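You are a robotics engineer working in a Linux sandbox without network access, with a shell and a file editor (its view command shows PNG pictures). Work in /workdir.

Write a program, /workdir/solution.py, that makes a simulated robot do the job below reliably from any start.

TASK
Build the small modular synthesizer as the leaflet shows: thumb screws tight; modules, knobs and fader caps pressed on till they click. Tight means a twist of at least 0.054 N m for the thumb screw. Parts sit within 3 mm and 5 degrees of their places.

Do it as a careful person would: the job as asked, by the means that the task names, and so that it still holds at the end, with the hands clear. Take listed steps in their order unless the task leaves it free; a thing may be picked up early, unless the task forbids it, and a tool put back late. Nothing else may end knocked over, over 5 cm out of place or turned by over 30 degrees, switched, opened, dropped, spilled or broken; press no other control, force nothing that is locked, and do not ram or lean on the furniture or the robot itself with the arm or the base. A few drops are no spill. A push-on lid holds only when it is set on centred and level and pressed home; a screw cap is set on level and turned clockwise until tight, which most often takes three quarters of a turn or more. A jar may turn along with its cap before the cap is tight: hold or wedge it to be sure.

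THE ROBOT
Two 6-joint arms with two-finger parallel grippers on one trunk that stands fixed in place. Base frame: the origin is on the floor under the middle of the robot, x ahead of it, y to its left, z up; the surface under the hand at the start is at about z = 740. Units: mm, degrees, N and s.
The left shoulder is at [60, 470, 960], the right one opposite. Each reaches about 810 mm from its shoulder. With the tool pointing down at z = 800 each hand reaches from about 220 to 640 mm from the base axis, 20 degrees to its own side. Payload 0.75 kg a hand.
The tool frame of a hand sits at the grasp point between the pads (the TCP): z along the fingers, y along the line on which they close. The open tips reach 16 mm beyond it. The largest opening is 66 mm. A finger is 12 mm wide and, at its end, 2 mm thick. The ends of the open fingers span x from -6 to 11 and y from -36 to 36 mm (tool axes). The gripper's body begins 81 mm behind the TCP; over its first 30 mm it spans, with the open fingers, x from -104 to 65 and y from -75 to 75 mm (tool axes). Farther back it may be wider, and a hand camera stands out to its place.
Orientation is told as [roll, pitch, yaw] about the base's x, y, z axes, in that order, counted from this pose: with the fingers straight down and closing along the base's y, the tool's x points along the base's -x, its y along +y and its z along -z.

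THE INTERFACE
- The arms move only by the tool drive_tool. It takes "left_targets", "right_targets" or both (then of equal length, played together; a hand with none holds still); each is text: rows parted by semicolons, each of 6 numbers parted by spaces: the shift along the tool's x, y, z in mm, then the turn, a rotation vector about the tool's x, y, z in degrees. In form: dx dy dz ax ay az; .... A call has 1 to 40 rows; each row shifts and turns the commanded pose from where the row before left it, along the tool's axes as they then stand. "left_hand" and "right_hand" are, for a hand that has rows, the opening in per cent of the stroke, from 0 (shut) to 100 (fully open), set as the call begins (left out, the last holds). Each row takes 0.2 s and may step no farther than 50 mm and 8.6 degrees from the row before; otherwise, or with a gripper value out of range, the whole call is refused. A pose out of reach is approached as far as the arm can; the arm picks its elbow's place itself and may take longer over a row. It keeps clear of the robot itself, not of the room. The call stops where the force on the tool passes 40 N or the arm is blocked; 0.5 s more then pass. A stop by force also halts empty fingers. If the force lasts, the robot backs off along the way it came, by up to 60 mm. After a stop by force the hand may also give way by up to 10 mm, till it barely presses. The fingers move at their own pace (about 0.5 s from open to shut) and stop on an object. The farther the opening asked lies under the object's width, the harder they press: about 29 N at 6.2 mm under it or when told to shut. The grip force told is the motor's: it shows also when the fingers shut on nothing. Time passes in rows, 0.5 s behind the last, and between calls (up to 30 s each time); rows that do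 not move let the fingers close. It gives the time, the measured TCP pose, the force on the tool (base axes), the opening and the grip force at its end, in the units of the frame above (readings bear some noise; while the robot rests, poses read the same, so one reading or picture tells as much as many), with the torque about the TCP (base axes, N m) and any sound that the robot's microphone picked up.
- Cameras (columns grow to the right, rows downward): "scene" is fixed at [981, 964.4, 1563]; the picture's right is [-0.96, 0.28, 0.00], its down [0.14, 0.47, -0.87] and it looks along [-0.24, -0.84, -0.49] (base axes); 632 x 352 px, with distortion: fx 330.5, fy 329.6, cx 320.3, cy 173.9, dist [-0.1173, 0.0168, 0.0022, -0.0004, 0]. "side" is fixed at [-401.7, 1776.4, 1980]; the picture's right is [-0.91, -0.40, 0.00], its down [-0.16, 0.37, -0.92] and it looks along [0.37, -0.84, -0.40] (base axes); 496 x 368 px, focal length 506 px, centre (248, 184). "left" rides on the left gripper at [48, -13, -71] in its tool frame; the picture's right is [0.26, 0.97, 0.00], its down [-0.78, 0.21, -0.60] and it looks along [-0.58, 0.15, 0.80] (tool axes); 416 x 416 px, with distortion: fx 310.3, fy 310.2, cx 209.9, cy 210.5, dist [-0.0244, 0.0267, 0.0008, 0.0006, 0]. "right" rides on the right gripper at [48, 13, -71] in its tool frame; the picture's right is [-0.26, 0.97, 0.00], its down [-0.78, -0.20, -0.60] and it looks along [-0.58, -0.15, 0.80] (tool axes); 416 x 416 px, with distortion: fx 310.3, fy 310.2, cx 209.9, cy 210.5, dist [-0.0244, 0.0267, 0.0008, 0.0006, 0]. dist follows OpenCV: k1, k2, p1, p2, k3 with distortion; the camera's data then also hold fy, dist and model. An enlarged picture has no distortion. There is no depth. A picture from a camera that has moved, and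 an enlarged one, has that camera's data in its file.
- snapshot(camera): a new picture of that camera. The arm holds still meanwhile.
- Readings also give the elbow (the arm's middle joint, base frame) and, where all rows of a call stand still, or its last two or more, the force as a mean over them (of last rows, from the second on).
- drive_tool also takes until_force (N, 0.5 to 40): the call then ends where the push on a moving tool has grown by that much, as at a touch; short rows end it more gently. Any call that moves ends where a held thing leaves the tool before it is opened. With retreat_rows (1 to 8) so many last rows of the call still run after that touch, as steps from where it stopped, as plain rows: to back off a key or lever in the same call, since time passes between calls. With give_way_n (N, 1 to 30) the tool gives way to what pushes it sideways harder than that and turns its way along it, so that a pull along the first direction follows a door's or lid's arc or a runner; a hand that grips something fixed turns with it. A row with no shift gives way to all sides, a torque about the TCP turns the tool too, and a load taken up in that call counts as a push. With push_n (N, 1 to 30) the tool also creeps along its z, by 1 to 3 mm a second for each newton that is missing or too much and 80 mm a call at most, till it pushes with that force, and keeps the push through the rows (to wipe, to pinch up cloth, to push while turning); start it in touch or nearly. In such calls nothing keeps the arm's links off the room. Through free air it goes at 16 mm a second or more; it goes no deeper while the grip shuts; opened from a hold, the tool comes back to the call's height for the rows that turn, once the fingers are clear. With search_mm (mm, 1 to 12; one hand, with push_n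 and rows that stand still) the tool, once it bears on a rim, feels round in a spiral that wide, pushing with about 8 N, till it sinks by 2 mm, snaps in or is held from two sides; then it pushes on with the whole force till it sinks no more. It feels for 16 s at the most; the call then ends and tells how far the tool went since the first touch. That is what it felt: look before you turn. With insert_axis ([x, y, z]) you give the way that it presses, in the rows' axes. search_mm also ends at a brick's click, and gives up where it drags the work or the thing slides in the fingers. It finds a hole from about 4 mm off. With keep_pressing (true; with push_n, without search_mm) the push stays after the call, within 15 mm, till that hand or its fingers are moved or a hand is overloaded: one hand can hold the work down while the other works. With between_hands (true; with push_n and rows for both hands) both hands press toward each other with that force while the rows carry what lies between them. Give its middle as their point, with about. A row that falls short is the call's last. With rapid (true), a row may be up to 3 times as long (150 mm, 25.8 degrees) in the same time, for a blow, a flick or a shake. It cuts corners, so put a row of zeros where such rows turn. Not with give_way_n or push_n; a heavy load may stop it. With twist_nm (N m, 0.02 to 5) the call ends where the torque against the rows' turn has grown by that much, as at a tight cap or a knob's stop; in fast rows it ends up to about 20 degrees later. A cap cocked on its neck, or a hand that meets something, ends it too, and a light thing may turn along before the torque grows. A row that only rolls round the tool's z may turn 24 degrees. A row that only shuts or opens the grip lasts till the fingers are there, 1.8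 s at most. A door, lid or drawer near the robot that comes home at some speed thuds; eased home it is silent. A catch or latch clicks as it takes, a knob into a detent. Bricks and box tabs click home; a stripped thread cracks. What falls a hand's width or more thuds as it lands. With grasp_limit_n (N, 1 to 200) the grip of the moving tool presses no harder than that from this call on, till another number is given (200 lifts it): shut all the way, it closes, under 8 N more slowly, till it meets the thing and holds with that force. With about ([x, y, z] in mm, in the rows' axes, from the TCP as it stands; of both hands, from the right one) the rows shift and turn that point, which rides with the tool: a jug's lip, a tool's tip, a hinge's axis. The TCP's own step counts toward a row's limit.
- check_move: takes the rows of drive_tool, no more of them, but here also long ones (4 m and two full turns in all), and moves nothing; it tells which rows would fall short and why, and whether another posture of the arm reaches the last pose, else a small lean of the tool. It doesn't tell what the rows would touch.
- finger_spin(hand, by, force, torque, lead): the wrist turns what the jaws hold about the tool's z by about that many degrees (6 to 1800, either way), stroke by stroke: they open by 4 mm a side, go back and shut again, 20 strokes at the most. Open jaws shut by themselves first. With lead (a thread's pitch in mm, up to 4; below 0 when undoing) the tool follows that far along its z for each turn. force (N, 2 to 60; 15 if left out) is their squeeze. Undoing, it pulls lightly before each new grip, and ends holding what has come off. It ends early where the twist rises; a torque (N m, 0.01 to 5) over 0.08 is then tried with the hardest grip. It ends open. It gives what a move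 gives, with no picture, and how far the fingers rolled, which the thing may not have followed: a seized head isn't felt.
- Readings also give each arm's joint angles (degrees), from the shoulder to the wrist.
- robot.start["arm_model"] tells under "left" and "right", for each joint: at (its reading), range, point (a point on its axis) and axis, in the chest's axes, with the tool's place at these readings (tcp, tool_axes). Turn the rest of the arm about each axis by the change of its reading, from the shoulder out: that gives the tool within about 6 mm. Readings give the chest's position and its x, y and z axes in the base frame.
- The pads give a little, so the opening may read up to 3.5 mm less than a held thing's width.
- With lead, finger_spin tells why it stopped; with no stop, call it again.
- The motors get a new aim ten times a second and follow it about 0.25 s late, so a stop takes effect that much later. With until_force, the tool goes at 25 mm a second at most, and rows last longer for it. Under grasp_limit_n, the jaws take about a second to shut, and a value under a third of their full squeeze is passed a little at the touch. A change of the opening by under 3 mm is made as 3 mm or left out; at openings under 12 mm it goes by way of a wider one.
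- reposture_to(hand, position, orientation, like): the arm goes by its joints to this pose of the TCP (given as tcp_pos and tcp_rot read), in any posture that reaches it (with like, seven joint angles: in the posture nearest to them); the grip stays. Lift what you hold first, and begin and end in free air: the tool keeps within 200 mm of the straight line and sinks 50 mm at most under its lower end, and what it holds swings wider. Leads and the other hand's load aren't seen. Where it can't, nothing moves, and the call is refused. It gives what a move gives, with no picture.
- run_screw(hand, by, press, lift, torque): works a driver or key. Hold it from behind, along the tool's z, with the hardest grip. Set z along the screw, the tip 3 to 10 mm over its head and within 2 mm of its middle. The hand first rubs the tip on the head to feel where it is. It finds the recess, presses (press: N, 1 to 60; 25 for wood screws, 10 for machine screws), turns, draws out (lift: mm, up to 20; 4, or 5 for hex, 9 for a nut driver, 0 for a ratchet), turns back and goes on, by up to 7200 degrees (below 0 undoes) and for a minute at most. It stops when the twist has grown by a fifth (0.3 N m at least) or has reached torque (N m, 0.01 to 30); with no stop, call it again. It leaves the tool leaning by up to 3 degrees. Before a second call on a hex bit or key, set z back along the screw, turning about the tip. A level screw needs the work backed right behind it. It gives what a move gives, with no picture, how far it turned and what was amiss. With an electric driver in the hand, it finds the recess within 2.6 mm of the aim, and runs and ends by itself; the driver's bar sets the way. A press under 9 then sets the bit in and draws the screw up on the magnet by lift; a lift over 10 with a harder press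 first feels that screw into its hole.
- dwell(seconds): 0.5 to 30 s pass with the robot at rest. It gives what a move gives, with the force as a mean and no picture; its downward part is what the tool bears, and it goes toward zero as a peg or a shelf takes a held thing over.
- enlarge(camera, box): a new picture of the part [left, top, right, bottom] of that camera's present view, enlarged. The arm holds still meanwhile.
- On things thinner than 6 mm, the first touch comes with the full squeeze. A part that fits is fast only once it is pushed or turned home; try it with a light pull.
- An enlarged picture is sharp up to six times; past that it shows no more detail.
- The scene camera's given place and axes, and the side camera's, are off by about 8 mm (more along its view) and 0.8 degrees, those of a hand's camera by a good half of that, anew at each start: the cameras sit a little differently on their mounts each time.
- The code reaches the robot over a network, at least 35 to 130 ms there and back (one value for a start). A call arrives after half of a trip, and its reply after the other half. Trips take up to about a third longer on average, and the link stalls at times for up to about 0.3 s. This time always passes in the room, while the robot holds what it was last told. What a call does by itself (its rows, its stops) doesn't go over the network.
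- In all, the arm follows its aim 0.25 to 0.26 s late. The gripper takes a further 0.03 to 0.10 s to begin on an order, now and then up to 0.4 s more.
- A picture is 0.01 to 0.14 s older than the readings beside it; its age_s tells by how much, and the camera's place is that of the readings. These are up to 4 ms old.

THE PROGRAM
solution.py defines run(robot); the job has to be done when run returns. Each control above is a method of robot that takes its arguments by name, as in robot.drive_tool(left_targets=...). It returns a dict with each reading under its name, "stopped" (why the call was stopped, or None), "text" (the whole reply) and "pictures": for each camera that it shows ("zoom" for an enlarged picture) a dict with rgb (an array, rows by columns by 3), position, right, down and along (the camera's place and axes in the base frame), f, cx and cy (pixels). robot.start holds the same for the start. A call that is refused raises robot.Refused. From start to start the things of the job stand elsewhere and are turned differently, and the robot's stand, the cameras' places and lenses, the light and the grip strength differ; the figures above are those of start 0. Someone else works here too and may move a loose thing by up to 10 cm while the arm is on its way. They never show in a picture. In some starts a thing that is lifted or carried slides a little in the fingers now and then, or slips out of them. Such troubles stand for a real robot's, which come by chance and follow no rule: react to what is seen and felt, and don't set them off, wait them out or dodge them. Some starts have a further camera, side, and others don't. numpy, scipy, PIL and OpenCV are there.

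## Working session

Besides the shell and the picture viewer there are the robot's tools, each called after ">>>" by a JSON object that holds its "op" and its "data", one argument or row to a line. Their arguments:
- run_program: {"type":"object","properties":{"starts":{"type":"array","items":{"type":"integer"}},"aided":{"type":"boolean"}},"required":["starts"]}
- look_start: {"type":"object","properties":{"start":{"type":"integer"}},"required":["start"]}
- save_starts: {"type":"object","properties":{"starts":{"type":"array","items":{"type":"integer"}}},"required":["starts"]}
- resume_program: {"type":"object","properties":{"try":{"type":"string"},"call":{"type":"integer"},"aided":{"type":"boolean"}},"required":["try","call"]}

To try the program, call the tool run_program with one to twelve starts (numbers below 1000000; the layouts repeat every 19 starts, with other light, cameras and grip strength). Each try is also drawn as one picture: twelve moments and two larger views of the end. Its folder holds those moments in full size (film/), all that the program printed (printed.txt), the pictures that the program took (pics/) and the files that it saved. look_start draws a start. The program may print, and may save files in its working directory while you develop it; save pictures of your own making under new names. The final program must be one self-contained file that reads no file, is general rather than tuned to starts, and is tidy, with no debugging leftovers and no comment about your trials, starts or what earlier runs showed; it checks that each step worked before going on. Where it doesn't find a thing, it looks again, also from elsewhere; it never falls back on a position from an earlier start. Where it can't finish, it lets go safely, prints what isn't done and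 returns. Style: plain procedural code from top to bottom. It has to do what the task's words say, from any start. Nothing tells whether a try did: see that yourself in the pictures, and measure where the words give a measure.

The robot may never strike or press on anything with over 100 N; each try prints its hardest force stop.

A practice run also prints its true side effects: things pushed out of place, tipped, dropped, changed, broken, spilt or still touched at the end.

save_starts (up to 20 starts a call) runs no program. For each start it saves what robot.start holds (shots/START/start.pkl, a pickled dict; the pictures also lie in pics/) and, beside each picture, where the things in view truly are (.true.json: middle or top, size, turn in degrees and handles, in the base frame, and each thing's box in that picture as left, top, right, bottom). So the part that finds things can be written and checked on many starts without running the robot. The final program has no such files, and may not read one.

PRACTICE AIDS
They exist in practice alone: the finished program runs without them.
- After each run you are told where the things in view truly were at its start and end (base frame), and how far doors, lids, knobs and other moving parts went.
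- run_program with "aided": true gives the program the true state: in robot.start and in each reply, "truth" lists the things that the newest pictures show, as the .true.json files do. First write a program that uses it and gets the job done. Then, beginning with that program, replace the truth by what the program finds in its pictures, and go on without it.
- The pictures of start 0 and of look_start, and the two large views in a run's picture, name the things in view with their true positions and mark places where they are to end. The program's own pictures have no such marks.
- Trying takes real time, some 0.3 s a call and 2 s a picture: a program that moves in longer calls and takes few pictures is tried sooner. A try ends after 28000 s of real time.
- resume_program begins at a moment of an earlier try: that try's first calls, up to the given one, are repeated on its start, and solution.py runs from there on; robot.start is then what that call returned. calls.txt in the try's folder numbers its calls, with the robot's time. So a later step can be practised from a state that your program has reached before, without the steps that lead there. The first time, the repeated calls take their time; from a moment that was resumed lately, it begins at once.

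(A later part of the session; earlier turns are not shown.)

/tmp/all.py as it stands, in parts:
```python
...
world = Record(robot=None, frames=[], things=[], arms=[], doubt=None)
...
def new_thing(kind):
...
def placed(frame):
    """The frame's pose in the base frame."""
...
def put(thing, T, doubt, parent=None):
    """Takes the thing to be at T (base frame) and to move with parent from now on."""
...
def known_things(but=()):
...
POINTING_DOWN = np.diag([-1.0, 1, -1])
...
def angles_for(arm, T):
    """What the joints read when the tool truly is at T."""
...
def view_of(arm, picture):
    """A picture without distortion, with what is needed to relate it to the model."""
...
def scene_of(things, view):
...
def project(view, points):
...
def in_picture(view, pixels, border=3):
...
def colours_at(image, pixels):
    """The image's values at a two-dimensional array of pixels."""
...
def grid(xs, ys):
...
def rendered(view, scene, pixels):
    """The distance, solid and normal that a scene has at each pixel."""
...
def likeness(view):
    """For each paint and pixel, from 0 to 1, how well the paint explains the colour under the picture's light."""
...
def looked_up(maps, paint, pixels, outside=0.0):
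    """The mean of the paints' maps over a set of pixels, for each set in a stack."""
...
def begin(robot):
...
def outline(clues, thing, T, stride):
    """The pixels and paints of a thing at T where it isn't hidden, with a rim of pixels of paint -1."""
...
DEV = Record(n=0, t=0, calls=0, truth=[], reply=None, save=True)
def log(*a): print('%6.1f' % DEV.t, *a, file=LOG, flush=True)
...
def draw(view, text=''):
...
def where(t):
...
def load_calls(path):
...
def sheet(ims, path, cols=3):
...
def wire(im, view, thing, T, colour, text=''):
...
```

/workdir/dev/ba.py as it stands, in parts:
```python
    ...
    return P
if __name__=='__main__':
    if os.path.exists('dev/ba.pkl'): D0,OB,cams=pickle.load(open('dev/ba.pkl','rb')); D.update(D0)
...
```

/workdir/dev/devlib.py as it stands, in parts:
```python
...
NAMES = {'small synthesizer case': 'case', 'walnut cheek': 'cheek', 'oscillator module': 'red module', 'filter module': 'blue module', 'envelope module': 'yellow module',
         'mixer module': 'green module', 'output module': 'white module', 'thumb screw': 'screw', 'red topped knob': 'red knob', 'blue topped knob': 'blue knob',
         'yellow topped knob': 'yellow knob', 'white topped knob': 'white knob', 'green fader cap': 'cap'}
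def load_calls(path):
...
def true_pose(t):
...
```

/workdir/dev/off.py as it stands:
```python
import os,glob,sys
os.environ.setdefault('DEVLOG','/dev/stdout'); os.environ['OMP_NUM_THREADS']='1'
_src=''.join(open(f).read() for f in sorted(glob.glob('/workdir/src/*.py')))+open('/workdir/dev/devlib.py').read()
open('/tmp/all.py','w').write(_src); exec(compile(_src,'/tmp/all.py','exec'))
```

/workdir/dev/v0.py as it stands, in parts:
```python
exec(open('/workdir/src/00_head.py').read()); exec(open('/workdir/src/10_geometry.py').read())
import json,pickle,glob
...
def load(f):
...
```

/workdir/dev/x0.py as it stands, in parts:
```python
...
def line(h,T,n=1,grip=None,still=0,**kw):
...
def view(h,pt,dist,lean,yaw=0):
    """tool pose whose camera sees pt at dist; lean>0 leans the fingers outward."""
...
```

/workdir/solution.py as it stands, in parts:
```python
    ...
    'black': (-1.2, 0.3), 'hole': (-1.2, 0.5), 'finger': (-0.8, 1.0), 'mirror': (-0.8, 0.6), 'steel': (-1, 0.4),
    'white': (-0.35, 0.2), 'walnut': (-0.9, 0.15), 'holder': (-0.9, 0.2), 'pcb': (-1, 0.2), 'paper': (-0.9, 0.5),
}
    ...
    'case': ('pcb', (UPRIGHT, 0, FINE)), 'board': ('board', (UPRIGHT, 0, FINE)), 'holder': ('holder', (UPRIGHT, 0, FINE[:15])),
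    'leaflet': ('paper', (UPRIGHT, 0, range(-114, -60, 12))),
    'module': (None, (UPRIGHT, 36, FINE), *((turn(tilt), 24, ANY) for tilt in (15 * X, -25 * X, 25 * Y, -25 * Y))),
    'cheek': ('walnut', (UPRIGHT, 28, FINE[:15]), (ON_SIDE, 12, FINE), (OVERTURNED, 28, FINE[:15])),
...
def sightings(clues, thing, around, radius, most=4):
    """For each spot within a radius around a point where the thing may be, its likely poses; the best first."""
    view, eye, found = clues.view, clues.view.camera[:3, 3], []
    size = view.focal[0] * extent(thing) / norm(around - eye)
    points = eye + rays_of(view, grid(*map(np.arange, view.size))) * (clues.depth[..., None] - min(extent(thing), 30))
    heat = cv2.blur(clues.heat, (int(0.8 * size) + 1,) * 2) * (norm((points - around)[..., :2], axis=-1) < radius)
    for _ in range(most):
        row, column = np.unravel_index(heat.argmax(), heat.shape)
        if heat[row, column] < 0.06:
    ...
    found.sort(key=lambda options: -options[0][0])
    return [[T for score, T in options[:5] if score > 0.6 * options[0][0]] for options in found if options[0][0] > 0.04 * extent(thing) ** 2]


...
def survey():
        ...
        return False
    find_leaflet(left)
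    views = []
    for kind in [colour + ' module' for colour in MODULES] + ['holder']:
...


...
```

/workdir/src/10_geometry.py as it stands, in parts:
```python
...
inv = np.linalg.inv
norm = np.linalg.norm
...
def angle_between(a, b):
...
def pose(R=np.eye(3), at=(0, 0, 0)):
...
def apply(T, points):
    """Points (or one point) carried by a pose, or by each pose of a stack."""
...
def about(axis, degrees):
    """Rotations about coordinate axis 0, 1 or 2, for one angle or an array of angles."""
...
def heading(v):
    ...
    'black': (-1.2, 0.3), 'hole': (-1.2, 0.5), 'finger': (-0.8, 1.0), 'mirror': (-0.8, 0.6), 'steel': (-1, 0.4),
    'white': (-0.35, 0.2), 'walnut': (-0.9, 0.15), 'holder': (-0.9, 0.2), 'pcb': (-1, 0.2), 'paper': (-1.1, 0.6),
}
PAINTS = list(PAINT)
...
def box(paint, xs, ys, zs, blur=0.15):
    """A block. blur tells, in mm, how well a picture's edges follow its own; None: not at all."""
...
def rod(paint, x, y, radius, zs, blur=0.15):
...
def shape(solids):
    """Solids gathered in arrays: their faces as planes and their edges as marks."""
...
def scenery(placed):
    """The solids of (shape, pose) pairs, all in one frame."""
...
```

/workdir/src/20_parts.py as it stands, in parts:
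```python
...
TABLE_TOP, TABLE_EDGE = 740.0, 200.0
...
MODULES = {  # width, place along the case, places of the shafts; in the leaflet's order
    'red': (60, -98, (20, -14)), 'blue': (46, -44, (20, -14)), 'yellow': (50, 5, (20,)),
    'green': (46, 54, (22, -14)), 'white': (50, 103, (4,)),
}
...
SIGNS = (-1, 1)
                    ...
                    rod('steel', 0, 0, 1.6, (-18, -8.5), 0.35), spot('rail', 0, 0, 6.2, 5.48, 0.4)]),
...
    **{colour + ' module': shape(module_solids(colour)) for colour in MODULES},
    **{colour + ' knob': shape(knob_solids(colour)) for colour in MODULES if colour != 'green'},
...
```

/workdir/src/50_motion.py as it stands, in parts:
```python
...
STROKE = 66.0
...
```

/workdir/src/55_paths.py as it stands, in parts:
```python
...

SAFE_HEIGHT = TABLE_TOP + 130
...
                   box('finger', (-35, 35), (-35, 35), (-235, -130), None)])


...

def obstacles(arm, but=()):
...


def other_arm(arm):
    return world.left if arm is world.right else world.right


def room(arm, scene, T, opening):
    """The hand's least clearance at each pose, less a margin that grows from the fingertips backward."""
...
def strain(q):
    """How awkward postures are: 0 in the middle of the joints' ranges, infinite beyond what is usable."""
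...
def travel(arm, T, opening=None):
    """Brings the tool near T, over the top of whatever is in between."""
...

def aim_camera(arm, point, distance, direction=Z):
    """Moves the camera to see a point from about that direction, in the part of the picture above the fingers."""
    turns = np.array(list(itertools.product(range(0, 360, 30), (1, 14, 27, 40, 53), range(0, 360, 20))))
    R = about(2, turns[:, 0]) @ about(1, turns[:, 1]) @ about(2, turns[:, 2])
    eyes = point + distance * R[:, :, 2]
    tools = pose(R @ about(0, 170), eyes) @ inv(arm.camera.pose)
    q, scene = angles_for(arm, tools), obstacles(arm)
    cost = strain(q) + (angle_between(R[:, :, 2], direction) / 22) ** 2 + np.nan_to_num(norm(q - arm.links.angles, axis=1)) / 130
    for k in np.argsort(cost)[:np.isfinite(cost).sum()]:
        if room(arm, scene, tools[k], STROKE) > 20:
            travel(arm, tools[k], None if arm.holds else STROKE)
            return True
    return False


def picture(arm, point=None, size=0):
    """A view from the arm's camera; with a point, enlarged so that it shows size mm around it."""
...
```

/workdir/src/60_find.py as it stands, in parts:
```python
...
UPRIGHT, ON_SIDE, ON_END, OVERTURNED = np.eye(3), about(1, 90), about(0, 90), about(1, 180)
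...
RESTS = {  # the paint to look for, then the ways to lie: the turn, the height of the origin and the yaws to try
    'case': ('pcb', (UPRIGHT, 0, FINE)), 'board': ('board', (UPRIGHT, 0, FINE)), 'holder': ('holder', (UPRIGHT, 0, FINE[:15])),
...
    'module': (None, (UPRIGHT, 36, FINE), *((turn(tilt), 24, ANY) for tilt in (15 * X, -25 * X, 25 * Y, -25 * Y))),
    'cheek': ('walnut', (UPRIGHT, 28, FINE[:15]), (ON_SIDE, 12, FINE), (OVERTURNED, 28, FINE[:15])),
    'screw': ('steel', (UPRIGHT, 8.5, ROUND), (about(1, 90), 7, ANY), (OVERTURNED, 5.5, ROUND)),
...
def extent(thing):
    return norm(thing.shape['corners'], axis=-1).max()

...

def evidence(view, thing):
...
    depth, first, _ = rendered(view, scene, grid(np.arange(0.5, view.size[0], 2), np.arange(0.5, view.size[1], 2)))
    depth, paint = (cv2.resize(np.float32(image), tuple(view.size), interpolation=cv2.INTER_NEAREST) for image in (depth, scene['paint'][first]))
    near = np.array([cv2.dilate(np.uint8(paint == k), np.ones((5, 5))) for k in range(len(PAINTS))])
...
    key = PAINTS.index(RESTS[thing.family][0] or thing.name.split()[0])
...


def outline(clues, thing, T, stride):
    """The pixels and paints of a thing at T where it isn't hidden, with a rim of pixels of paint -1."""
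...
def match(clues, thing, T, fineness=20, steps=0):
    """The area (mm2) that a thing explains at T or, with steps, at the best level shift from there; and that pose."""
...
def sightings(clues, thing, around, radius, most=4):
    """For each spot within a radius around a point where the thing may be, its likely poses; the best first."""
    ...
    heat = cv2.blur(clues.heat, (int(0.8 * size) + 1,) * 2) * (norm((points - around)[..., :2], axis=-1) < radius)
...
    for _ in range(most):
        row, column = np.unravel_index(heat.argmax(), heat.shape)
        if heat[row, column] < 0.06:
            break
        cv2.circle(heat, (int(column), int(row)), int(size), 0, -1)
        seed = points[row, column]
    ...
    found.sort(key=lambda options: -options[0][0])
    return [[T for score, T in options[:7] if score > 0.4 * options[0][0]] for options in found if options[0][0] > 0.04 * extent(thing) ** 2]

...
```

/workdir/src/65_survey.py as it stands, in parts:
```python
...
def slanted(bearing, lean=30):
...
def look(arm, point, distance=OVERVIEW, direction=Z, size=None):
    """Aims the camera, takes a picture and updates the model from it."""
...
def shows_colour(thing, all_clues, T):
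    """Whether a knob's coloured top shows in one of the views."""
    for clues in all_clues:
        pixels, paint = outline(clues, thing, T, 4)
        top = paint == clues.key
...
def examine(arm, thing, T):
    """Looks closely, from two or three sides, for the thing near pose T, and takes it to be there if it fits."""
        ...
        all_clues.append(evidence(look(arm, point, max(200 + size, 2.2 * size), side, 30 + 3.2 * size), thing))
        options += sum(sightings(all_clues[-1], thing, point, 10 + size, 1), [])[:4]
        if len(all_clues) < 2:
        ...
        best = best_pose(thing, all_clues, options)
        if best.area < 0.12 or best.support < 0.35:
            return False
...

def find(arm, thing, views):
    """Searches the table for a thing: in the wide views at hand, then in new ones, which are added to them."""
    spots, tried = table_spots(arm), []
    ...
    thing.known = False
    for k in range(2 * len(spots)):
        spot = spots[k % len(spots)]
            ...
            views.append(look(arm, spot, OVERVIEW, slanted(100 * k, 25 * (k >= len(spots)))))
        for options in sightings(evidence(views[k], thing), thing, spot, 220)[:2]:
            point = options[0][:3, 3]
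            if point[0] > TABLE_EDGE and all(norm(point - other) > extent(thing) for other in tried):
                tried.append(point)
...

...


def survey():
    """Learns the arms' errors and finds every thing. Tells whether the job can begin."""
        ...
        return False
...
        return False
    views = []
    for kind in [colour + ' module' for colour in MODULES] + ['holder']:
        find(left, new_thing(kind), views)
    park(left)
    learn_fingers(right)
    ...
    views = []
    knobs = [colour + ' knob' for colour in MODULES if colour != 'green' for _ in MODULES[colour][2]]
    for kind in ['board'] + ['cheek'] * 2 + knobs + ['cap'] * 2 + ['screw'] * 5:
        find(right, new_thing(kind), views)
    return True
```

View /workdir/v/a.png

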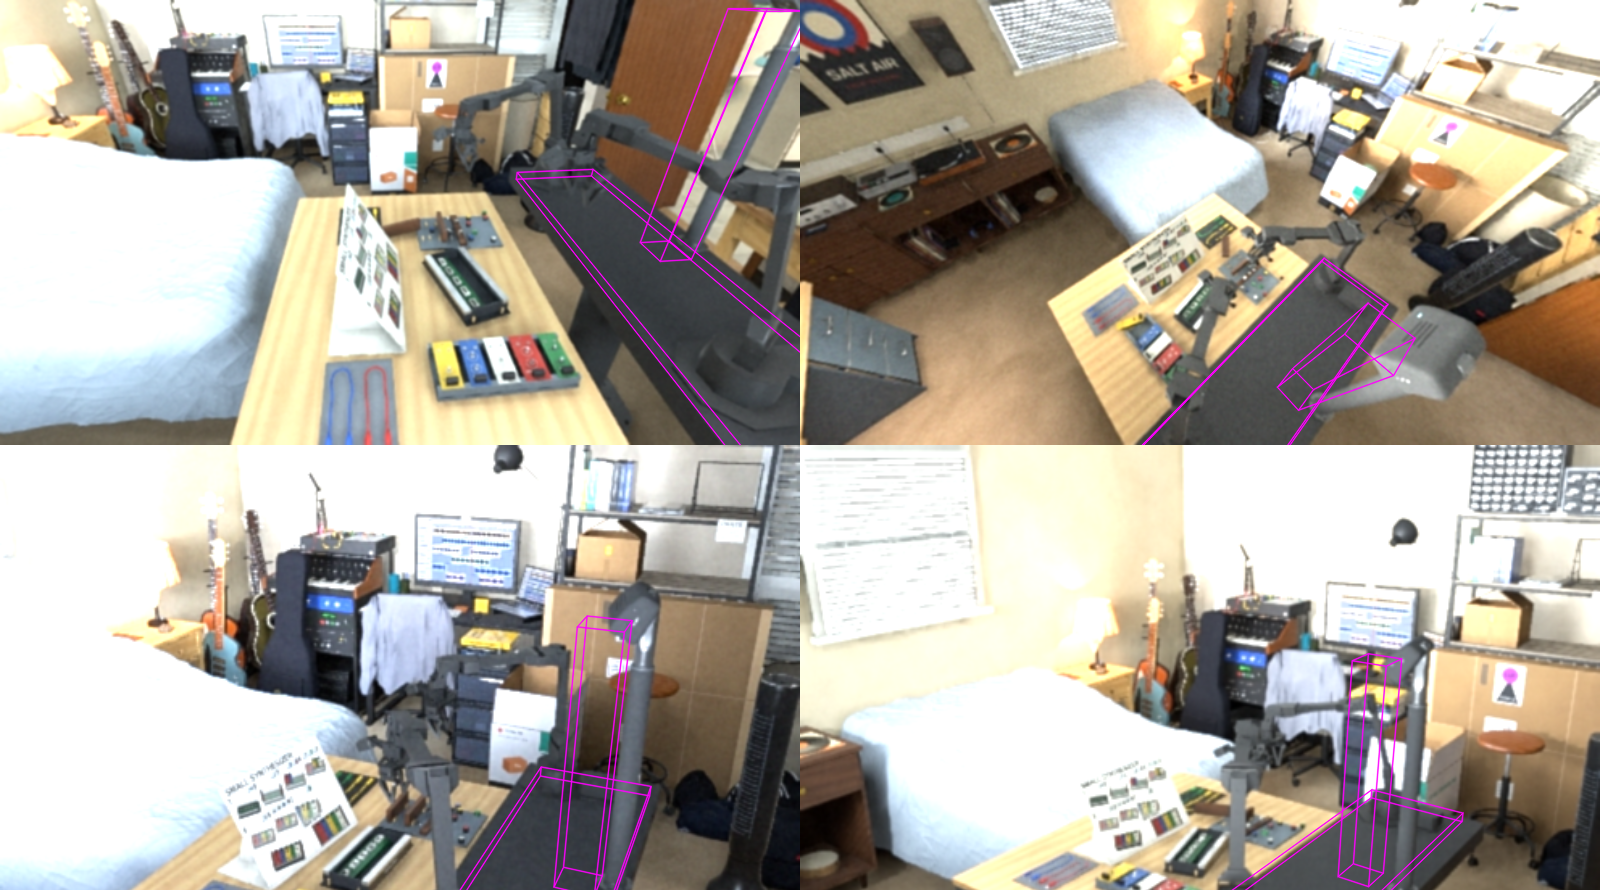

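```bash
cd /workdir && python3 - <<'EOF'
p='src/20_parts.py'; s=open(p).read()
a=s.index("    'cap': shape("); b=s.index("    **{colour + ' module'")
s=s[:a]+'''    'cap': shape([box('green', (-6, 6), (-9, 9), (-8, 5.8), 0.35), box('green', (-5.5, 5.5), (-8.5, 8.5), (5.8, 7.8), 0.5),
                  box('white', (-0.9, 0.9), (-8.4, 8.4), (7.8, 8), 0.2), box('hole', (-3, 3), (-3, 3), (-8.02, -8), 0.3)]),
'''+s[b:]
open(p,'w').write(s)
p='src/55_paths.py'; s=open(p).read()
a=s.index("def obstacles"); b=s.index("def other_arm")
s=s[:a]+'''def obstacles(arm, but=()):
    """All that the arm could run into, the robot and its other hand too."""
    robot = [(ROBOT_BODY, pose()), (HAND_BODY, placed(other_arm(arm).tool))]
    return scenery([(thing.shape, placed(thing)) for thing in known_things([arm.tool, *but])] + robot)


'''+s[b:]
s=s.replace('''SAFE_HEIGHT = TABLE_TOP + 130
''','''SAFE_HEIGHT = TABLE_TOP + 130
ROBOT_BODY = shape([box('black', (-250, 162), (-630, 630), (780, 845), None)] + [rod('black', 60, 470 * s, 105, (833, 1010), None) for s in SIGNS])
HAND_BODY = shape([box('finger', (-27, 27), (-75, 75), (-130, -81), None), box('finger', (-104, 66), (-28, 28), (-135, -70), None),
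                   box('finger', (-35, 35), (-35, 35), (-235, -130), None)])
''')
open(p,'w').write(s)
p='src/10_geometry.py'; s=open(p).read()
s=s.replace("'paper': (-0.9, 0.5)","'paper': (-1.1, 0.6)")
open(p,'w').write(s)
p='src/60_find.py'; s=open(p).read()
a=s.index("def evidence"); b=s.index("def outline")
s=s[:a]+'''def evidence(view, thing):
    """For each paint, how much better than the other known things it explains each pixel; and their distance."""
    scene, maps = scene_of(known_things([thing]), view), likeness(view)
    depth, first, _ = rendered(view, scene, grid(np.arange(0.5, view.size[0], 2), np.arange(0.5, view.size[1], 2)))
    depth, paint = (cv2.resize(np.float32(image), tuple(view.size), interpolation=cv2.INTER_NEAREST) for image in (depth, scene['paint'][first]))
    near = np.array([cv2.dilate(np.uint8(paint == k), np.ones((5, 5))) for k in range(len(PAINTS))])
    explained, shown = np.max(maps * near, 0), 1 - near[[PAINTS.index('finger'), PAINTS.index('paper')]].max(0)
    if thing.family == 'screw':  # steel is as grey as the board, but it glints
        grey = np.log(view.rgb.mean(-1) + 25)
        glint = cv2.morphologyEx(grey, cv2.MORPH_GRADIENT, np.ones((5, 5))) * (cv2.dilate(near.sum(0, np.uint8), np.ones((3, 3))) == 1)
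        explained = explained / (1 + (cv2.blur(glint, (5, 5)) / 0.2) ** 4)
    gains = (maps - explained) * shown
    key = PAINTS.index(RESTS[thing.family][0] or thing.name.split()[0])
    heat = np.maximum(gains[key], 0.7 * gains[PAINTS.index('black')] if thing.family == 'knob' else 0).clip(0)
    return Record(view=view, scene=scene, key=key, heat=heat, maps=np.r_[gains, -heat[None]], depth=depth,
                  strange=np.float32(explained < 0.35) * shown)


'''+s[b:]
s=s.replace('''    for _ in range(most):
''','''    if extent(thing) < 30:  # a small part stands out from known ground; mats and the floor don't
        heat *= np.clip((0.34 - cv2.blur(clues.strange, (int(6 * size),) * 2, borderType=cv2.BORDER_REPLICATE)) / 0.12, 0, 1)
    for _ in range(most):
''').replace("options[:5] if score > 0.6 * options[0][0]","options[:7] if score > 0.4 * options[0][0]")
s=s.replace("    'leaflet': ('paper', (UPRIGHT, 0, range(-114, -60, 12))),\n","    'leaflet': ('paper',),\n")
open(p,'w').write(s)
p='src/65_survey.py'; s=open(p).read()
a=s.index("def find_leaflet"); b=s.index("def survey")
s=s[:a]+'''def find_leaflet(views):
    """The leaflet only has to be kept clear of, so the outline of its lower part in two wide views will do."""
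    leaflet = new_thing('leaflet')
    across, up = grid(np.arange(-245, 246, 14), np.arange(-45, 160, 10)).reshape(-1, 2).T
    points = np.c_[across, np.where(up > 0, 0.5 * up, up) - 96, np.maximum(up, 0)]
    paint = np.where((abs(across) < 210) & (up > 0), PAINTS.index('paper'), -1)
    all_clues, best = [evidence(view, leaflet) for view in views], np.array([720.0, 0, -90])
    for stride in (1, 0.3):
        trials = best + stride * np.array(list(itertools.product(range(-90, 91, 15), range(-210, 211, 30), range(-24, 25, 4))))
        poses = pose(about(2, trials[:, 2]), trials * [1, 1, 0] + TABLE_TOP * Z)
        scores = sum(looked_up(clues.maps, paint, project(clues.view, apply(poses, points))) for clues in all_clues)
        best = trials[scores.argmax()]
    put(leaflet, poses[scores.argmax()], 0)
    log('leaflet', where(leaflet), scores.max())  # dev
    return scores.max() > 0.1


'''+s[b:]
s=s.replace("    find_leaflet(left)\n","    if not find_leaflet([look(left, np.array([600, y, TABLE_TOP]), 480, slanted(180, 30)) for y in (-100, 130)]):\n        return False\n")
open(p,'w').write(s)
EOF
cat > /tmp/t4.py <<'EOF'
exec(open('/workdir/dev/off.py').read()); DEV.save=False
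def setup(run,kinds):
    start,_=load_calls('runs/'+run); begin(Record(start=start)); V,things=pickle.load(open(f'dev/views_{run}.pkl','rb'))
    for v in V.values(): v.rgb=np.float32(v.rgb)
    for n,k,T in things:
        if k and n.split()[-1] in kinds: put(new_thing(n),T,0)
    return V,things
if __name__=='__main__':
  ims=[]
  for run in('012_start21','012_start26','012_start36'):
    V,things=setup(run,['case']); find_leaflet([V[8],V[9]])
    for k in(8,9):
        im=cv2.resize(draw(V[k]),(300,300)); wire(im,V[k],world.things[-1],placed(world.things[-1]),(255,0,255)); ims.append(im)
    for n,k,T in things:
        if k and n.split()[-1] in('board','cheek','module'): put(new_thing(n),T,0)
    wide=[k for k,v in V.items() if v.focal[0]<315 and k>45 and v.camera[1,3]<0 and v.camera[2,3]>1080][:2]
    for kind in['red knob']*2+['blue knob']*2+['yellow knob','white knob']+['cap']*2+['screw']*5:
        t=new_thing(kind); out=[]; first=None
        for k in wide:
            c=evidence(V[k],t); S=sightings(c,t,np.array([450,-250,740.]),300)
            out+=['|']+['%s %.2f'%(o[0][:2,3].round(0),match(c,t,o[0],30)[0]/extent(t)**2) for o in S[:3]]
            if S and first is None: first=S[0][0]
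        print(kind,*out)
        if first is not None: put(t,first,0)
  sheet(ims,'v/a.png',6)
EOF
python3 /tmp/t4.py
```

```text
   0.0 leaflet leaflet [795. red knob | [ 399. -305.] 0.88 [ 324. -341.] 0.80 [ 487. -269.] 0.33 | [ 481. -284.] 0.24 [ 481. -282.] 0.22 [ 413. -215.] 0.20
red knob | [ 324. -341.] 0.80 [ 488. -272.] 0.33 [ 487. -269.] 0.33 | [ 481. -284.] 0.24 [ 481. -282.] 0.22 [ 413. -215.] 0.20
blue knob | [ 413. -215.] 0.77 [ 413. -215.] 0.77 [ 413. -215.] 0.76 | [ 413. -214.] 0.78 [ 413. -214.] 0.78 [ 540. -279.] 0.70
blue knob | [ 541. -279.] 0.72 [ 541. -279.] 0.72 [ 487. -269.] 0.34 | [ 540. -280.] 0.70 [ 540. -279.] 0.70 [ 540. -279.] 0.70
yellow knob | [ 387. -350.] 0.82 [ 487. -269.] 0.33 [ 487. -266.] 0.32 | [ 481. -284.] 0.24 [ 481. -282.] 0.22 [ 389. -352.] 0.20
white knob | [ 337. -199.] 0.90 [ 485. -271.] 0.60 [ 456. -238.] 0.37 | [ 479. -275.] 0.28 [ 467. -366.] 0.20 [ 478. -231.] 0.15
cap | [ 392. -249.] 0.85 [ 392. -249.] 0.85 [ 313. -389.] 0.84 | [ 390. -249.] 0.88 [ 390. -249.] 0.88 [ 390. -249.] 0.88
cap | [ 313. -389.] 0.84 [ 314. -389.] 0.84 |
screw | [ 479. -229.] 0.54 [ 480. -275.] 0.53 [ 449. -237.] 0.43 | [ 476. -228.] 0.53 [ 475. -270.] 0.48 [ 468. -353.] 0.47
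screw | [ 480. -276.] 0.57 [ 449. -237.] 0.43 [ 447. -311.] 0.41 | [ 475. -270.] 0.48 [ 468. -353.] 0.47 [ 442. -238.] 0.40
screw | [ 453. -235.] 0.45 [ 449. -237.] 0.43 [ 447. -311.] 0.41 | [ 468. -353.] 0.47 [ 469. -358.] 0.45 [ 442. -238.] 0.40
screw | [ 447. -311.] 0.41 [ 470. -352.] 0.37 [ 480. -275.] 0.15 | [ 468. -353.] 0.47 [ 469. -358.] 0.45 [ 442. -237.] 0.34
screw | [ 470. -352.] 0.37 [ 480. -275.] 0.15 [ 477. -230.] 0.15 | [ 468. -353.] 0.47 [ 469. -358.] 0.45 [ 442. -237.] 0.34
red knob | [ 230. -234.] 0.84 [ 306. -285.] 0.78 [ 227. -379.] 0.33 | [ 222. -232.] 1.21 [ 307. -285.] 1.18 [ 256. -186.] 0.49
red knob | [ 306. -285.] 0.78 [ 227. -379.] 0.33 [ 341. -187.] 0.21 | [ 307. -284.] 1.17 [ 307. -285.] 1.18 [ 256. -186.] 0.49
blue knob | [ 307. -184.] 0.80 [ 227. -379.] 0.33 [ 341. -187.] 0.21 | [ 307. -185.] 1.05 [ 307. -185.] 1.04 [ 252. -184.] 0.51
blue knob | [ 227. -379.] 0.33 [ 341. -187.] 0.21 [ 254. -188.] 0.07 | [ 252. -184.] 0.51 [ 306. -334.] 0.33 [ 384. -296.] 0.04
yellow knob | [ 306. -335.] 0.78 [ 306. -334.] 0.78 [ 341. -187.] 0.21 | [ 307. -333.] 0.77 [ 307. -333.] 0.76 [ 252. -184.] 0.53
white knob | [ 252. -184.] 0.74 [ 362. -296.] 0.33 [ 362. -260.] 0.22 | [ 252. -184.] 1.16 [ 252. -184.] 1.15
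cap | [ 273. -252.] 1.32 [ 272. -252.] 1.31 [ 273. -254.] 1.24 | [ 272. -252.] 1.35 [ 272. -252.] 1.34 [ 305. -234.] 1.04
cap | [ 307. -234.] 0.82 [ 307. -233.] 0.82 [ 307. -234.] 0.82 | [ 305. -234.] 1.04 [ 306. -234.] 1.04 [ 305. -234.] 1.04
screw | [ 338. -172.] 0.52 [ 363. -258.] 0.46 [ 363. -294.] 0.44 | [ 335. -173.] 0.49 [ 388. -305.] 0.47 [ 357. -296.] 0.33
screw | [ 363. -258.] 0.46 [ 363. -294.] 0.44 [ 391. -302.] 0.45 | [ 388. -305.] 0.47 [ 357. -296.] 0.33 [ 358. -257.] 0.32
screw | [ 395. -303.] 0.45 [ 363. -294.] 0.44 [ 391. -302.] 0.45 | [ 388. -305.] 0.47 [ 357. -296.] 0.33 [ 358. -220.] 0.26
screw | [ 363. -294.] 0.44 [ 364. -221.] 0.43 [ 392. -320.] 0.27 | [ 357. -296.] 0.33 [ 358. -220.] 0.26
screw | [ 364. -221.] 0.43 [ 392. -320.] 0.27 [ 388. -320.] 0.25 | [ 358. -220.] 0.26 [ 391. -316.] 0.08
red knob | [ 642. -472.] 1.10 [ 304. -320.] 0.82 [ 264. -189.] 0.56 | [ 303. -321.] 0.25 [ 390. -317.] 0.23 [ 389. -317.] 0.23
red knob | [ 304. -320.] 0.82 [ 264. -189.] 0.56 [ 385. -317.] 0.40 | [ 303. -321.] 0.25 [ 390. -317.] 0.23 [ 389. -317.] 0.23
blue knob | [ 308. -232.] 0.73 [ 308. -232.] 0.73 [ 250. -275.] 0.63 | [ 588. -328.] 0.87 [ 390. -317.] 0.23 [ 389. -317.] 0.23
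blue knob | [ 250. -275.] 0.63 [ 407. -308.] 0.61 [ 263. -188.] 0.56 | [ 588. -328.] 0.87 [ 390. -317.] 0.23 [ 389. -317.] 0.23
yellow knob | [ 308. -382.] 0.78 [ 407. -308.] 0.61 [ 264. -189.] 0.56 | [ 588. -328.] 0.87 [ 390. -317.] 0.23 [ 389. -317.] 0.23
white knob | [ 263. -188.] 0.55 [ 386. -382.] 0.31 [ 339. -221.] 0.29 | [ 709. -228.] 0.42 [ 717. -231.] 0.32 [ 737. -228.] 0.31
cap | [ 308. -282.] 0.78 [ 308. -282.] 0.78 [ 308. -282.] 0.77 | [ 416. -423.] 0.94 [ 416. -422.] 0.94 [ 415. -422.] 0.94
cap | [ 417. -423.] 0.75 [ 416. -423.] 0.74 | [ 416. -423.] 0.94 [ 416. -422.] 0.94 [ 415. -422.] 0.94
screw | [ 393. -241.] 0.58 [ 338. -219.] 0.57 [ 390. -308.] 0.49 | [ 391. -241.] 0.56 [ 389. -243.] 0.52 [ 388. -305.] 0.51
screw | [ 338. -219.] 0.57 [ 390. -308.] 0.49 [ 387. -385.] 0.49 | [ 388. -305.] 0.51 [ 393. -244.] 0.07
screw | [ 390. -308.] 0.49 [ 387. -385.] 0.49 [ 339. -357.] 0.44 | [ 388. -305.] 0.51 [ 393. -244.] 0.07
screw | [ 387. -385.] 0.49 [ 339. -357.] 0.44 [ 267. -190.] 0.21 | [ 393. -244.] 0.07 [ 457. -141.] 0.04
screw | [ 339. -357.] 0.44 [ 267. -190.] 0.21 [ 391. -243.] 0.17 | [ 393. -244.] 0.07 [ 457. -141.] 0.04
```

View /workdir/v/a.png

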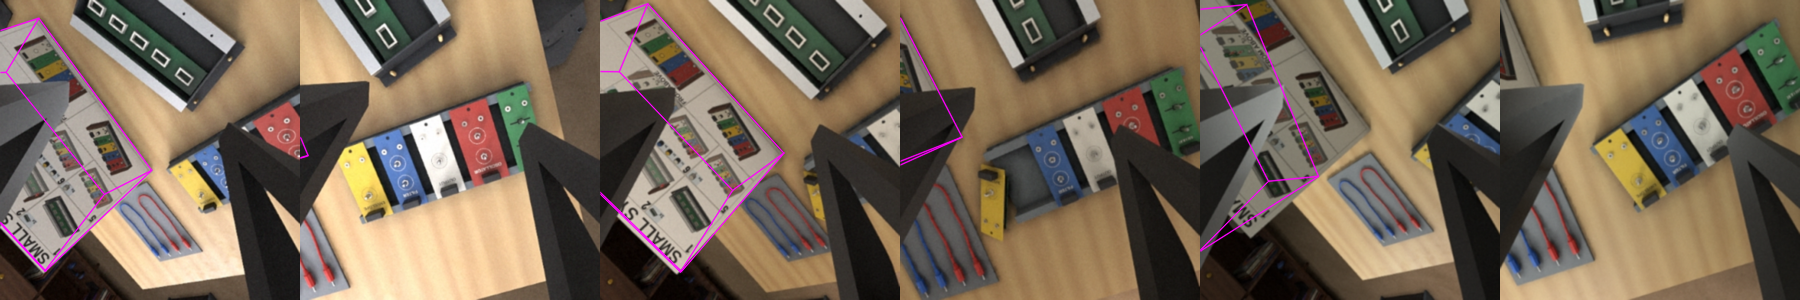

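```bash
cd /workdir && python3 - <<'EOF'
p='src/65_survey.py'; s=open(p).read()
a=s.index("def find_leaflet"); b=s.index("def survey")
s=s[:a]+'''def find_leaflet(views):
    """The leaflet only has to be kept clear of. Its outline is where grey paper meets the warmer table."""
    border = np.r_[np.linspace((-200, -96, 1), (200, -96, 1), 24), *(np.linspace((210 * s, -91, 10), (210 * s, -21, 150), 8) for s in SIGNS)]
    outward = np.repeat([-Y, -X, X], [24, 8, 8], 0)
    best = np.array([720.0, 0, -90])
    for stride in (1, 0.3):
        trials = best + stride * np.array(list(itertools.product(range(-90, 91, 10), range(-200, 201, 20), range(-24, 25, 3))))
        poses, scores = pose(about(2, trials[:, 2]), trials * [1, 1, 0] + TABLE_TOP * Z), 0
        for view in views:
            warmth = cv2.blur(np.log((view.rgb[..., 0] + 12) / (view.rgb[..., 2] + 12)), (3, 3))
            outer, inner = (project(view, apply(poses, border + s * 11 * stride * outward)) for s in (1, -1))
            contrast = np.clip((colours_at(warmth, outer) - colours_at(warmth, inner)) / 0.12, -0.5, 1)
            scores = scores + np.mean(contrast * in_picture(view, outer), 1)
        best = trials[scores.argmax()]
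    put(new_thing('leaflet'), poses[scores.argmax()], 0)
    log('leaflet', best, scores.max())  # dev
    return scores.max() > 0.5


'''+s[b:]
open(p,'w').write(s)
p='src/60_find.py'; s=open(p).read()
s=s.replace("    'leaflet': ('paper',),\n","").replace("int(size), 0, -1)","int(1.3 * size), 0, -1)")
s=s.replace("    return norm(thing.shape['corners'], axis=-1).max()","    return min(norm(thing.shape['corners'], axis=-1).max(), 15 if thing.family == 'screw' else 999)")
open(p,'w').write(s)
p='src/10_geometry.py'; s=open(p).read()
s=s.replace(", 'paper': (-1.1, 0.6)","")
open(p,'w').write(s)
EOF
cat > /tmp/t5.py <<'EOF'
__name__='x'; exec(open('/tmp/t4.py').read()); import json
def log(*a): print(*a)
ims=[]
def show(v):
    if hasattr(v,'edges'): del v.edges
    im=cv2.resize(draw(v),(200,200),interpolation=cv2.INTER_AREA); wire(im,v,world.things[-1],placed(world.things[-1]),(255,0,255)); ims.append(im)
for run in('012_start21','012_start26','012_start36'):
    V,things=setup(run,['case']); find_leaflet([V[7],V[8]]); show(V[8])
for s in range(1,19):
    d=glob.glob(f'runs/00[45]_start{s}')[0]; start=pickle.load(open(f'shots/{s}/start.pkl','rb')); f='004_left'
    begin(Record(start=start)); arm=world.left; p=json.load(open(f'{d}/pics/{f}.json')); p['rgb']=cv2.imread(f'{d}/pics/{f}.png')[...,::-1]
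    v=view_of(arm,p); v.camera=pose(Rotation.from_matrix(np.c_[p['right'],p['down'],p['along']]).as_matrix(),p['position']); find_leaflet([v]); show(v)
sheet(ims,'v/a.png',7)
EOF
python3 /tmp/t5.py | tr '\n' ';'
```

```text
leaflet [793.  26. -93.] 1.4637096;leaflet [720.  40. -87.] 1.4832156;leaflet [693.  -28.  -91.2] 1.4075773;leaflet [ 810.  -140.   -87.9] 0.6022423;leaflet [658.  -50.  -79.2] 0.44198474;leaflet [776.   0. -87.] 0.7447584;leaflet [707. -94. -96.] 0.8875;leaflet [ 813.  -188.   -83.4] 0.58102;leaflet [713.   54.  -88.8] 0.6876503;leaflet [740.  -94.  -84.3] 0.66020066;leaflet [727.   26.  -89.1] 0.6928843;leaflet [788.  -52.  -91.2] 0.4908741;leaflet [749.    8.  -91.2] 0.55382144;leaflet [723.  -62.  -81.3] 0.6628065;leaflet [720.   34.  -85.8] 0.6901333;leaflet [787.  -60.  -84.6] 0.74277616;leaflet [720.   -8.  -95.1] 0.8310828;leaflet [816.  -80.  -95.7] 0.8116131;leaflet [757.  -14.  -86.1] 0.6914476;leaflet [742.  -64.  -89.1] 0.6914948;leaflet [747.  54. -96.] 0.6874598;
```

View /workdir/v/a.png

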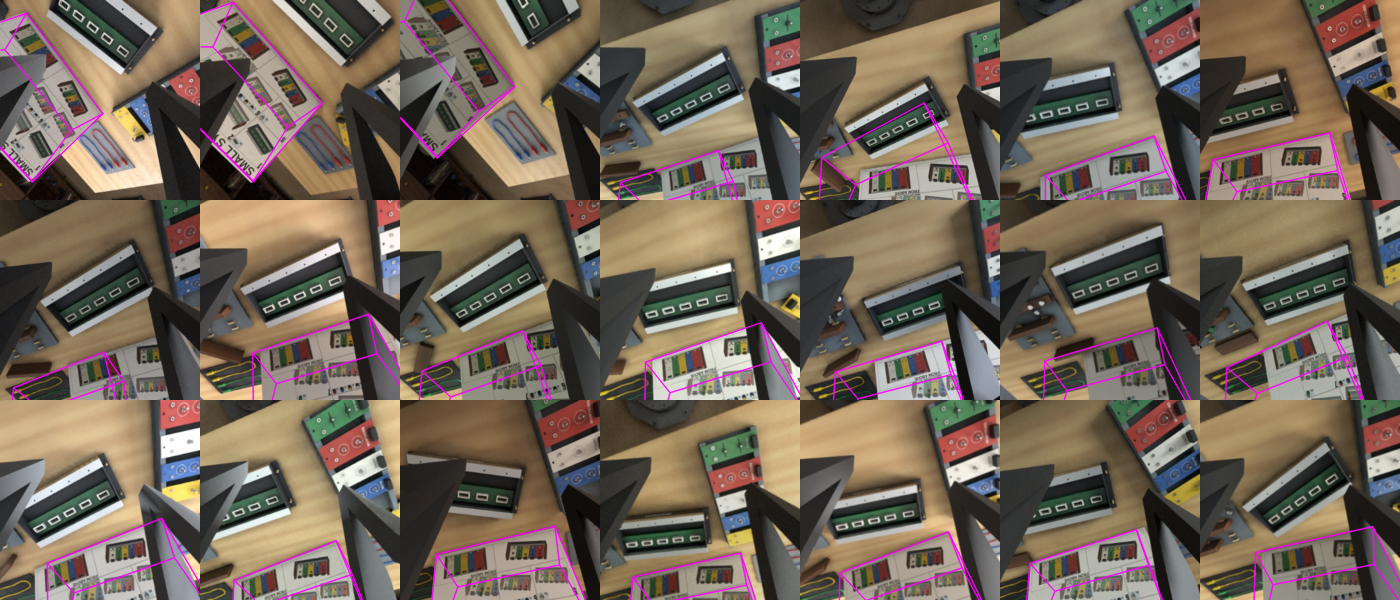

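```bash
cd /workdir
python3 - <<'EOF'
p='src/65_survey.py'; s=open(p).read()
s=s.replace("np.linspace((210 * s, -91, 10), (210 * s, -21, 150), 8)","np.linspace((210 * s, -91, 10), (210 * s, 30, 250), 12)").replace("[24, 8, 8]","[24, 12, 12]")
a=s.index("            warmth = cv2"); b=s.index("        best = trials[")
s=s[:a]+'''            pixels = [project(view, apply(poses, border + s * 11 * stride * outward)) for s in (1, -1)]
            change = np.subtract(*(colours_at(np.log(cv2.blur(view.rgb, (3, 3)) + 12), side) for side in pixels))
            contrast = np.maximum((change[..., 0] - change[..., 2]) / 0.12 * (change[..., 2] < 0.3), -change[..., 2] / 0.8)
            scores = scores + np.mean(np.clip(contrast, 0, 1) * in_picture(view, pixels[0]), 1)
'''+s[b:]
s=s.replace("Its outline is where grey paper meets the warmer table.","Around it all is warmer in colour or darker.").replace("return scores.max() > 0.5","return scores.max() > 0.8")
s=s.replace("options += sum(sightings(all_clues[-1], thing, point, 10 + size, 1), [])[:4]","options += sum(sightings(all_clues[-1], thing, point, 10 + size / 2, 1), [])")
s=s.replace("best.area < 0.12 or best.support < 0.35","best.area < 0.08 or best.support < 0.52")
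s=s.replace('''    for kind in [colour + ' module' for colour in MODULES] + ['holder']:
        find(left, new_thing(kind), views)
''','''    for colour in MODULES:
        find(left, new_thing(colour + ' module'), views)
    find_holder(left)
''')
s=s.replace('''def survey():''','''def find_holder(arm):
    """The holder is under those modules that lie level and in line."""
    holder = new_thing('holder')
    poses = np.array([placed(thing) for thing in known_things() if thing.family == 'module'] or [pose()])
    T = poses[np.argmin(cdist(poses[:, :3, 3], poses[:, :3, 3]).sum(1))]
    examine(arm, holder, pose(about(2, heading(T[:3, 0])), (*T[:2, 3], TABLE_TOP)))


def survey():''')
s=s.replace('''    knobs = [colour + ' knob' for colour in MODULES if colour != 'green' for _ in MODULES[colour][2]]
    for kind in ['board'] + ['cheek'] * 2 + knobs + ['cap'] * 2 + ['screw'] * 5:
        find(right, new_thing(kind), views)
''','''    knobs = [colour + ' knob' for colour in MODULES if colour != 'green' for _ in MODULES[colour][2]]
    parts = [new_thing(kind) for kind in ['board'] + ['cheek'] * 2 + knobs + ['cap'] * 2 + ['screw'] * 5]
    for plainly in (True, False):
        for part in parts:
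            if not part.known:
                find(right, part, views, plainly and extent(part) < 30)
''')
s=s.replace('''def find(arm, thing, views):
    """Searches the table for a thing: in the wide views at hand, then in new ones, which are added to them."""''','''def find(arm, thing, views, plainly=False):
    """Searches for a thing in the wide views at hand, then in new ones, which are added to them.
    With plainly, it only tries the first views and what clearly shows in them."""''')
s=s.replace("for k in range(2 * len(spots)):","for k in range(2 if plainly else 2 * len(spots)):")
s=s.replace('''        for options in sightings(evidence(views[k], thing), thing, spot, 220)[:2]:
            point = options[0][:3, 3]
''','''        clues = evidence(views[k], thing)
        for options in sightings(clues, thing, spot, 240)[:2]:
            point = options[0][:3, 3]
            if plainly and thing.family == 'knob' and not shows_colour(thing, [clues], options[0]):
                continue
''').replace("outline(clues, thing, T, 4)","outline(clues, thing, T, 2)")
open(p,'w').write(s)
p='src/55_paths.py'; s=open(p).read()
a=s.index("def aim_camera"); b=s.index("def picture(")
s=s[:a]+'''def aim_camera(arm, point, distance, direction=Z):
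    """Moves the camera to see a point from about that direction, in the part of the picture above the fingers."""
    choices = np.array(list(itertools.product(range(0, 360, 30), (1, 14, 27, 40, 53, 66), range(0, 360, 20), (0, 50, 120))))
    R = about(2, choices[:, 0]) @ about(1, choices[:, 1]) @ about(2, choices[:, 2])
    tools = pose(R @ about(0, 170), point + (distance + choices[:, 3:]) * R[:, :, 2]) @ inv(arm.camera.pose)
    q, scene = angles_for(arm, tools), obstacles(arm)
    cost = (strain(q) + (angle_between(R[:, :, 2], direction) / 22) ** 2 + choices[:, 3] / 80
            + np.nan_to_num(norm(q - arm.links.angles, axis=1)) / 130)
    for k in np.argsort(cost)[:np.isfinite(cost).sum()]:
        if room(arm, scene, tools[k], STROKE) > 20:
            travel(arm, tools[k], None if arm.holds else STROKE)
            return


'''+s[b:]
open(p,'w').write(s)
EOF
cat > src/70_plan.py <<'EOF'
# ---------------------------------------------------------------- planning grasps

def grasps_of(family):
    """The ways to pinch a thing: the tool's poses in the thing's axes, the widths held and what each way costs."""
    leans, rows = range(-180, 180, 10), []
    pinches = {  # heading of the closing line, width, place of the fingertips, their depth beyond it, leans, cost
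        'module': [(yaw, 10.4, (0, 53, 9), 3, range(-50, 51, 10), 0) for yaw in (0, 180)],
        'cheek': [(90, 16, (0, y, z), 0, leans, abs(y) / 40) for y in range(-60, 61, 20) for z in (15, 9, -9)],
        'screw': [(0, 14, (0, 0, 0), depth, leans, cost) for depth, cost in ((4, 0), (2, 0.3))],
        'knob': [(0, 18, (0, 0, 0), depth, leans, cost) for depth, cost in ((3, 0), (1.5, 0.3))],
        'cap': [(yaw, width, (0, 0, 0), depth, leans, cost) for yaw, width in ((0, 18), (90, 12))
                for depth, cost in ((2.5, 0), (0.5, 0.2), (-1.5, 0.5))],
    }
    for yaw, width, place, depth, angles, cost in pinches[family]:
        rows += [(pose(about(2, yaw) @ about(1, lean) @ POINTING_DOWN, place) @ pose(at=depth * Z - TIP), width, cost) for lean in angles]
    return Record(**dict(zip(('poses', 'widths', 'costs'), map(np.array, zip(*rows)))))


def twins(family):
    """The turns about its own axis that leave a thing as it was."""
    return pose(about(2, np.arange(0, 360, {'screw': 15, 'knob': 15, 'cap': 180, 'cheek': 180}.get(family, 360))))


EOF
sed -i 's/^PINCH = .*/TIP = np.array([3.2, 0, 16.3])  # the middle of the fingertips, in the tool'"'"'s axes/' src/50_motion.py; sed -i 's/PINCH/TIP/' dev/devlib.py
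cat > dev/layouts.py <<'EOF'
import json,glob
def layout(s):
    seen={}
    for f in glob.glob(f'/workdir/shots/{s}/pics/*.true.json'):
        for t in json.load(open(f))['things']: seen[(t['name'],tuple(t['centre']))]=t
    T=list(seen.values()); get=lambda n:[t for t in T if t['name']==n]
    case=true_pose(get('small synthesizer case')[0])[1]; ch=sorted(get('walnut cheek'),key=lambda t:t['centre'][0])
    board=pose(at=(ch[0]['centre'][0]-58,ch[0]['centre'][1],740)); w=get('output module')[0]
    holder=pose(about(2,w['yaw']),(*w['centre'][:2],740))@pose(at=-3*X)
    return case,board,holder,T
EOF
cat > /tmp/t6.py <<'EOF'
exec(open('/workdir/dev/off.py').read()); exec(open('dev/layouts.py').read())
begin(Record(start=pickle.load(open('shots/0/start.pkl','rb'))))
def lean(fam,G):
    g=grasps_of(fam); out=''
    for arm in world.arms:
        T=(G@twins(fam))[:,None]@g.poses[g.costs<=(.6 if fam=='cheek' else 0)]; ok=strain(angles_for(arm,T))<1.0; l=np.where(ok,angle_between(T[...,:3,2],-Z),99).min()
        out+='%d'%round(l/10) if l<52 else '-'
    return out
for s in range(19):
    c,b,h,_=layout(s)
    print('%2d'%s,'case',c[:2,3],'%4.0f'%heading(c[:3,0]),'board',b[:2,3],'holder',h[:2,3].round(),'%3.0f'%heading(h[:3,0]),'ch',*[lean('cheek',c@pose(at=(141*k,0,31))) for k in SIGNS],'mod',*[lean('module',c@pose(at=(x,0,46))) for _,x,_ in MODULES.values()],'scr',*[lean('screw',c@pose(at=(x,-57,55))) for _,x,_ in MODULES.values()],'kn',*[lean('knob',c@pose(at=(x,20,56))) for _,x,_ in MODULES.values()])
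EOF
python3 /tmp/t6.py
```

```text
 0 case [456.  41.]  -92 board [ 380. -255.] holder [395. 330.]   0 ch 0- -0 mod 0- 0- 24 32 51 scr 04 02 01 00 10 kn 05 03 12 21 30
 1 case [474.  35.]  -78 board [ 480. -255.] holder [495. 310.]   0 ch 0- -0 mod 0- 0- 2- 3- 54 scr 03 02 01 10 30 kn 05 03 13 22 41
 2 case [520.  35.]  -74 board [ 480. -255.] holder [495. 329.]   1 ch 0- -1 mod 0- 1- 3- 5- -- scr 03 02 12 21 40 kn 0- 14 24 33 52
 3 case [426.  -7.] -100 board [ 430. -305.] holder [443. 300.]   7 ch 0- -0 mod 04 12 31 50 -0 scr 02 01 00 10 20 kn 03 02 10 20 30
 4 case [446. -76.]  -93 board [ 380. -355.] holder [400. 249.]   8 ch 0- -0 mod 23 41 -0 -0 -0 scr 01 10 20 30 40 kn 12 21 30 40 -0
 5 case [451.  83.]  -80 board [ 430. -205.] holder [451. 351.]   1 ch 0- -0 mod 0- 0- 0- 1- 34 scr 04 03 02 01 10 kn 0- 04 03 12 21
 6 case [443.  78.]  -84 board [ 380. -205.] holder [395. 360.]   0 ch 0- -0 mod 0- 0- 0- 14 32 scr 04 03 02 00 10 kn 0- 04 03 12 21
 7 case [433.  38.]  -81 board [ 380. -255.] holder [403. 335.]   5 ch 0- -0 mod 0- 0- 14 22 41 scr 03 01 00 00 20 kn 04 03 02 11 30
 8 case [433.  43.]  -99 board [ 380. -255.] holder [389. 321.]  -7 ch 0- 30 mod 0- 04 12 31 40 scr 04 02 01 00 10 kn 05 03 02 10 20
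 9 case [492. 144.]  -87 board [ 430. -155.] holder [441. 409.]   3 ch 0- 22 mod 0- 0- 0- 1- 3- scr 0- 0- 04 03 02 kn 0- 0- 0- 04 13
10 case [420. 124.]  -91 board [ 430. -155.] holder [444. 460.]  -6 ch 0- 00 mod 0- 0- 0- 04 12 scr 0- 04 02 01 00 kn 0- 05 04 02 01
11 case [460.  87.]  -94 board [ 380. -205.] holder [395. 360.]   0 ch 0- 30 mod 0- 0- 1- 23 32 scr 0- 04 02 01 00 kn 0- 05 03 12 21
12 case [450.  23.]  -82 board [ 380. -255.] holder [399. 352.]  -8 ch 0- -0 mod 0- 0- 24 32 51 scr 03 01 00 10 20 kn 04 03 12 21 30
13 case [419. -81.]  -90 board [ 430. -355.] holder [441. 252.]   9 ch 02 -0 mod 12 31 40 -0 -0 scr 00 00 20 30 40 kn 01 20 30 40 -0
14 case [399.  -8.] -116 board [ 380. -305.] holder [392. 274.]   6 ch 0- 20 mod 13 22 40 -0 -0 scr 02 01 00 00 10 kn 03 01 10 20 20
15 case [542. -68.] -103 board [ 480. -355.] holder [496. 185.]  -2 ch 2- -0 mod -- -5 -3 -1 -0 scr 13 22 30 40 -0 kn 34 43 52 -1 -0
16 case [498. -10.]  -97 board [ 430. -305.] holder [449. 275.]   4 ch 0- -0 mod 3- -5 -3 -2 -0 scr 03 02 11 20 30 kn 15 23 32 41 50
17 case [420. -11.]  -97 board [ 380. -305.] holder [392. 296.]  15 ch 0- -0 mod 04 12 21 40 -0 scr 02 00 00 10 20 kn 03 02 10 20 30
18 case [468.  84.]  -71 board [ 430. -205.] holder [455. 339.]   0 ch 0- -1 mod 0- 0- 0- 2- 3- scr 04 03 02 01 20 kn 0- 05 04 13 22
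```

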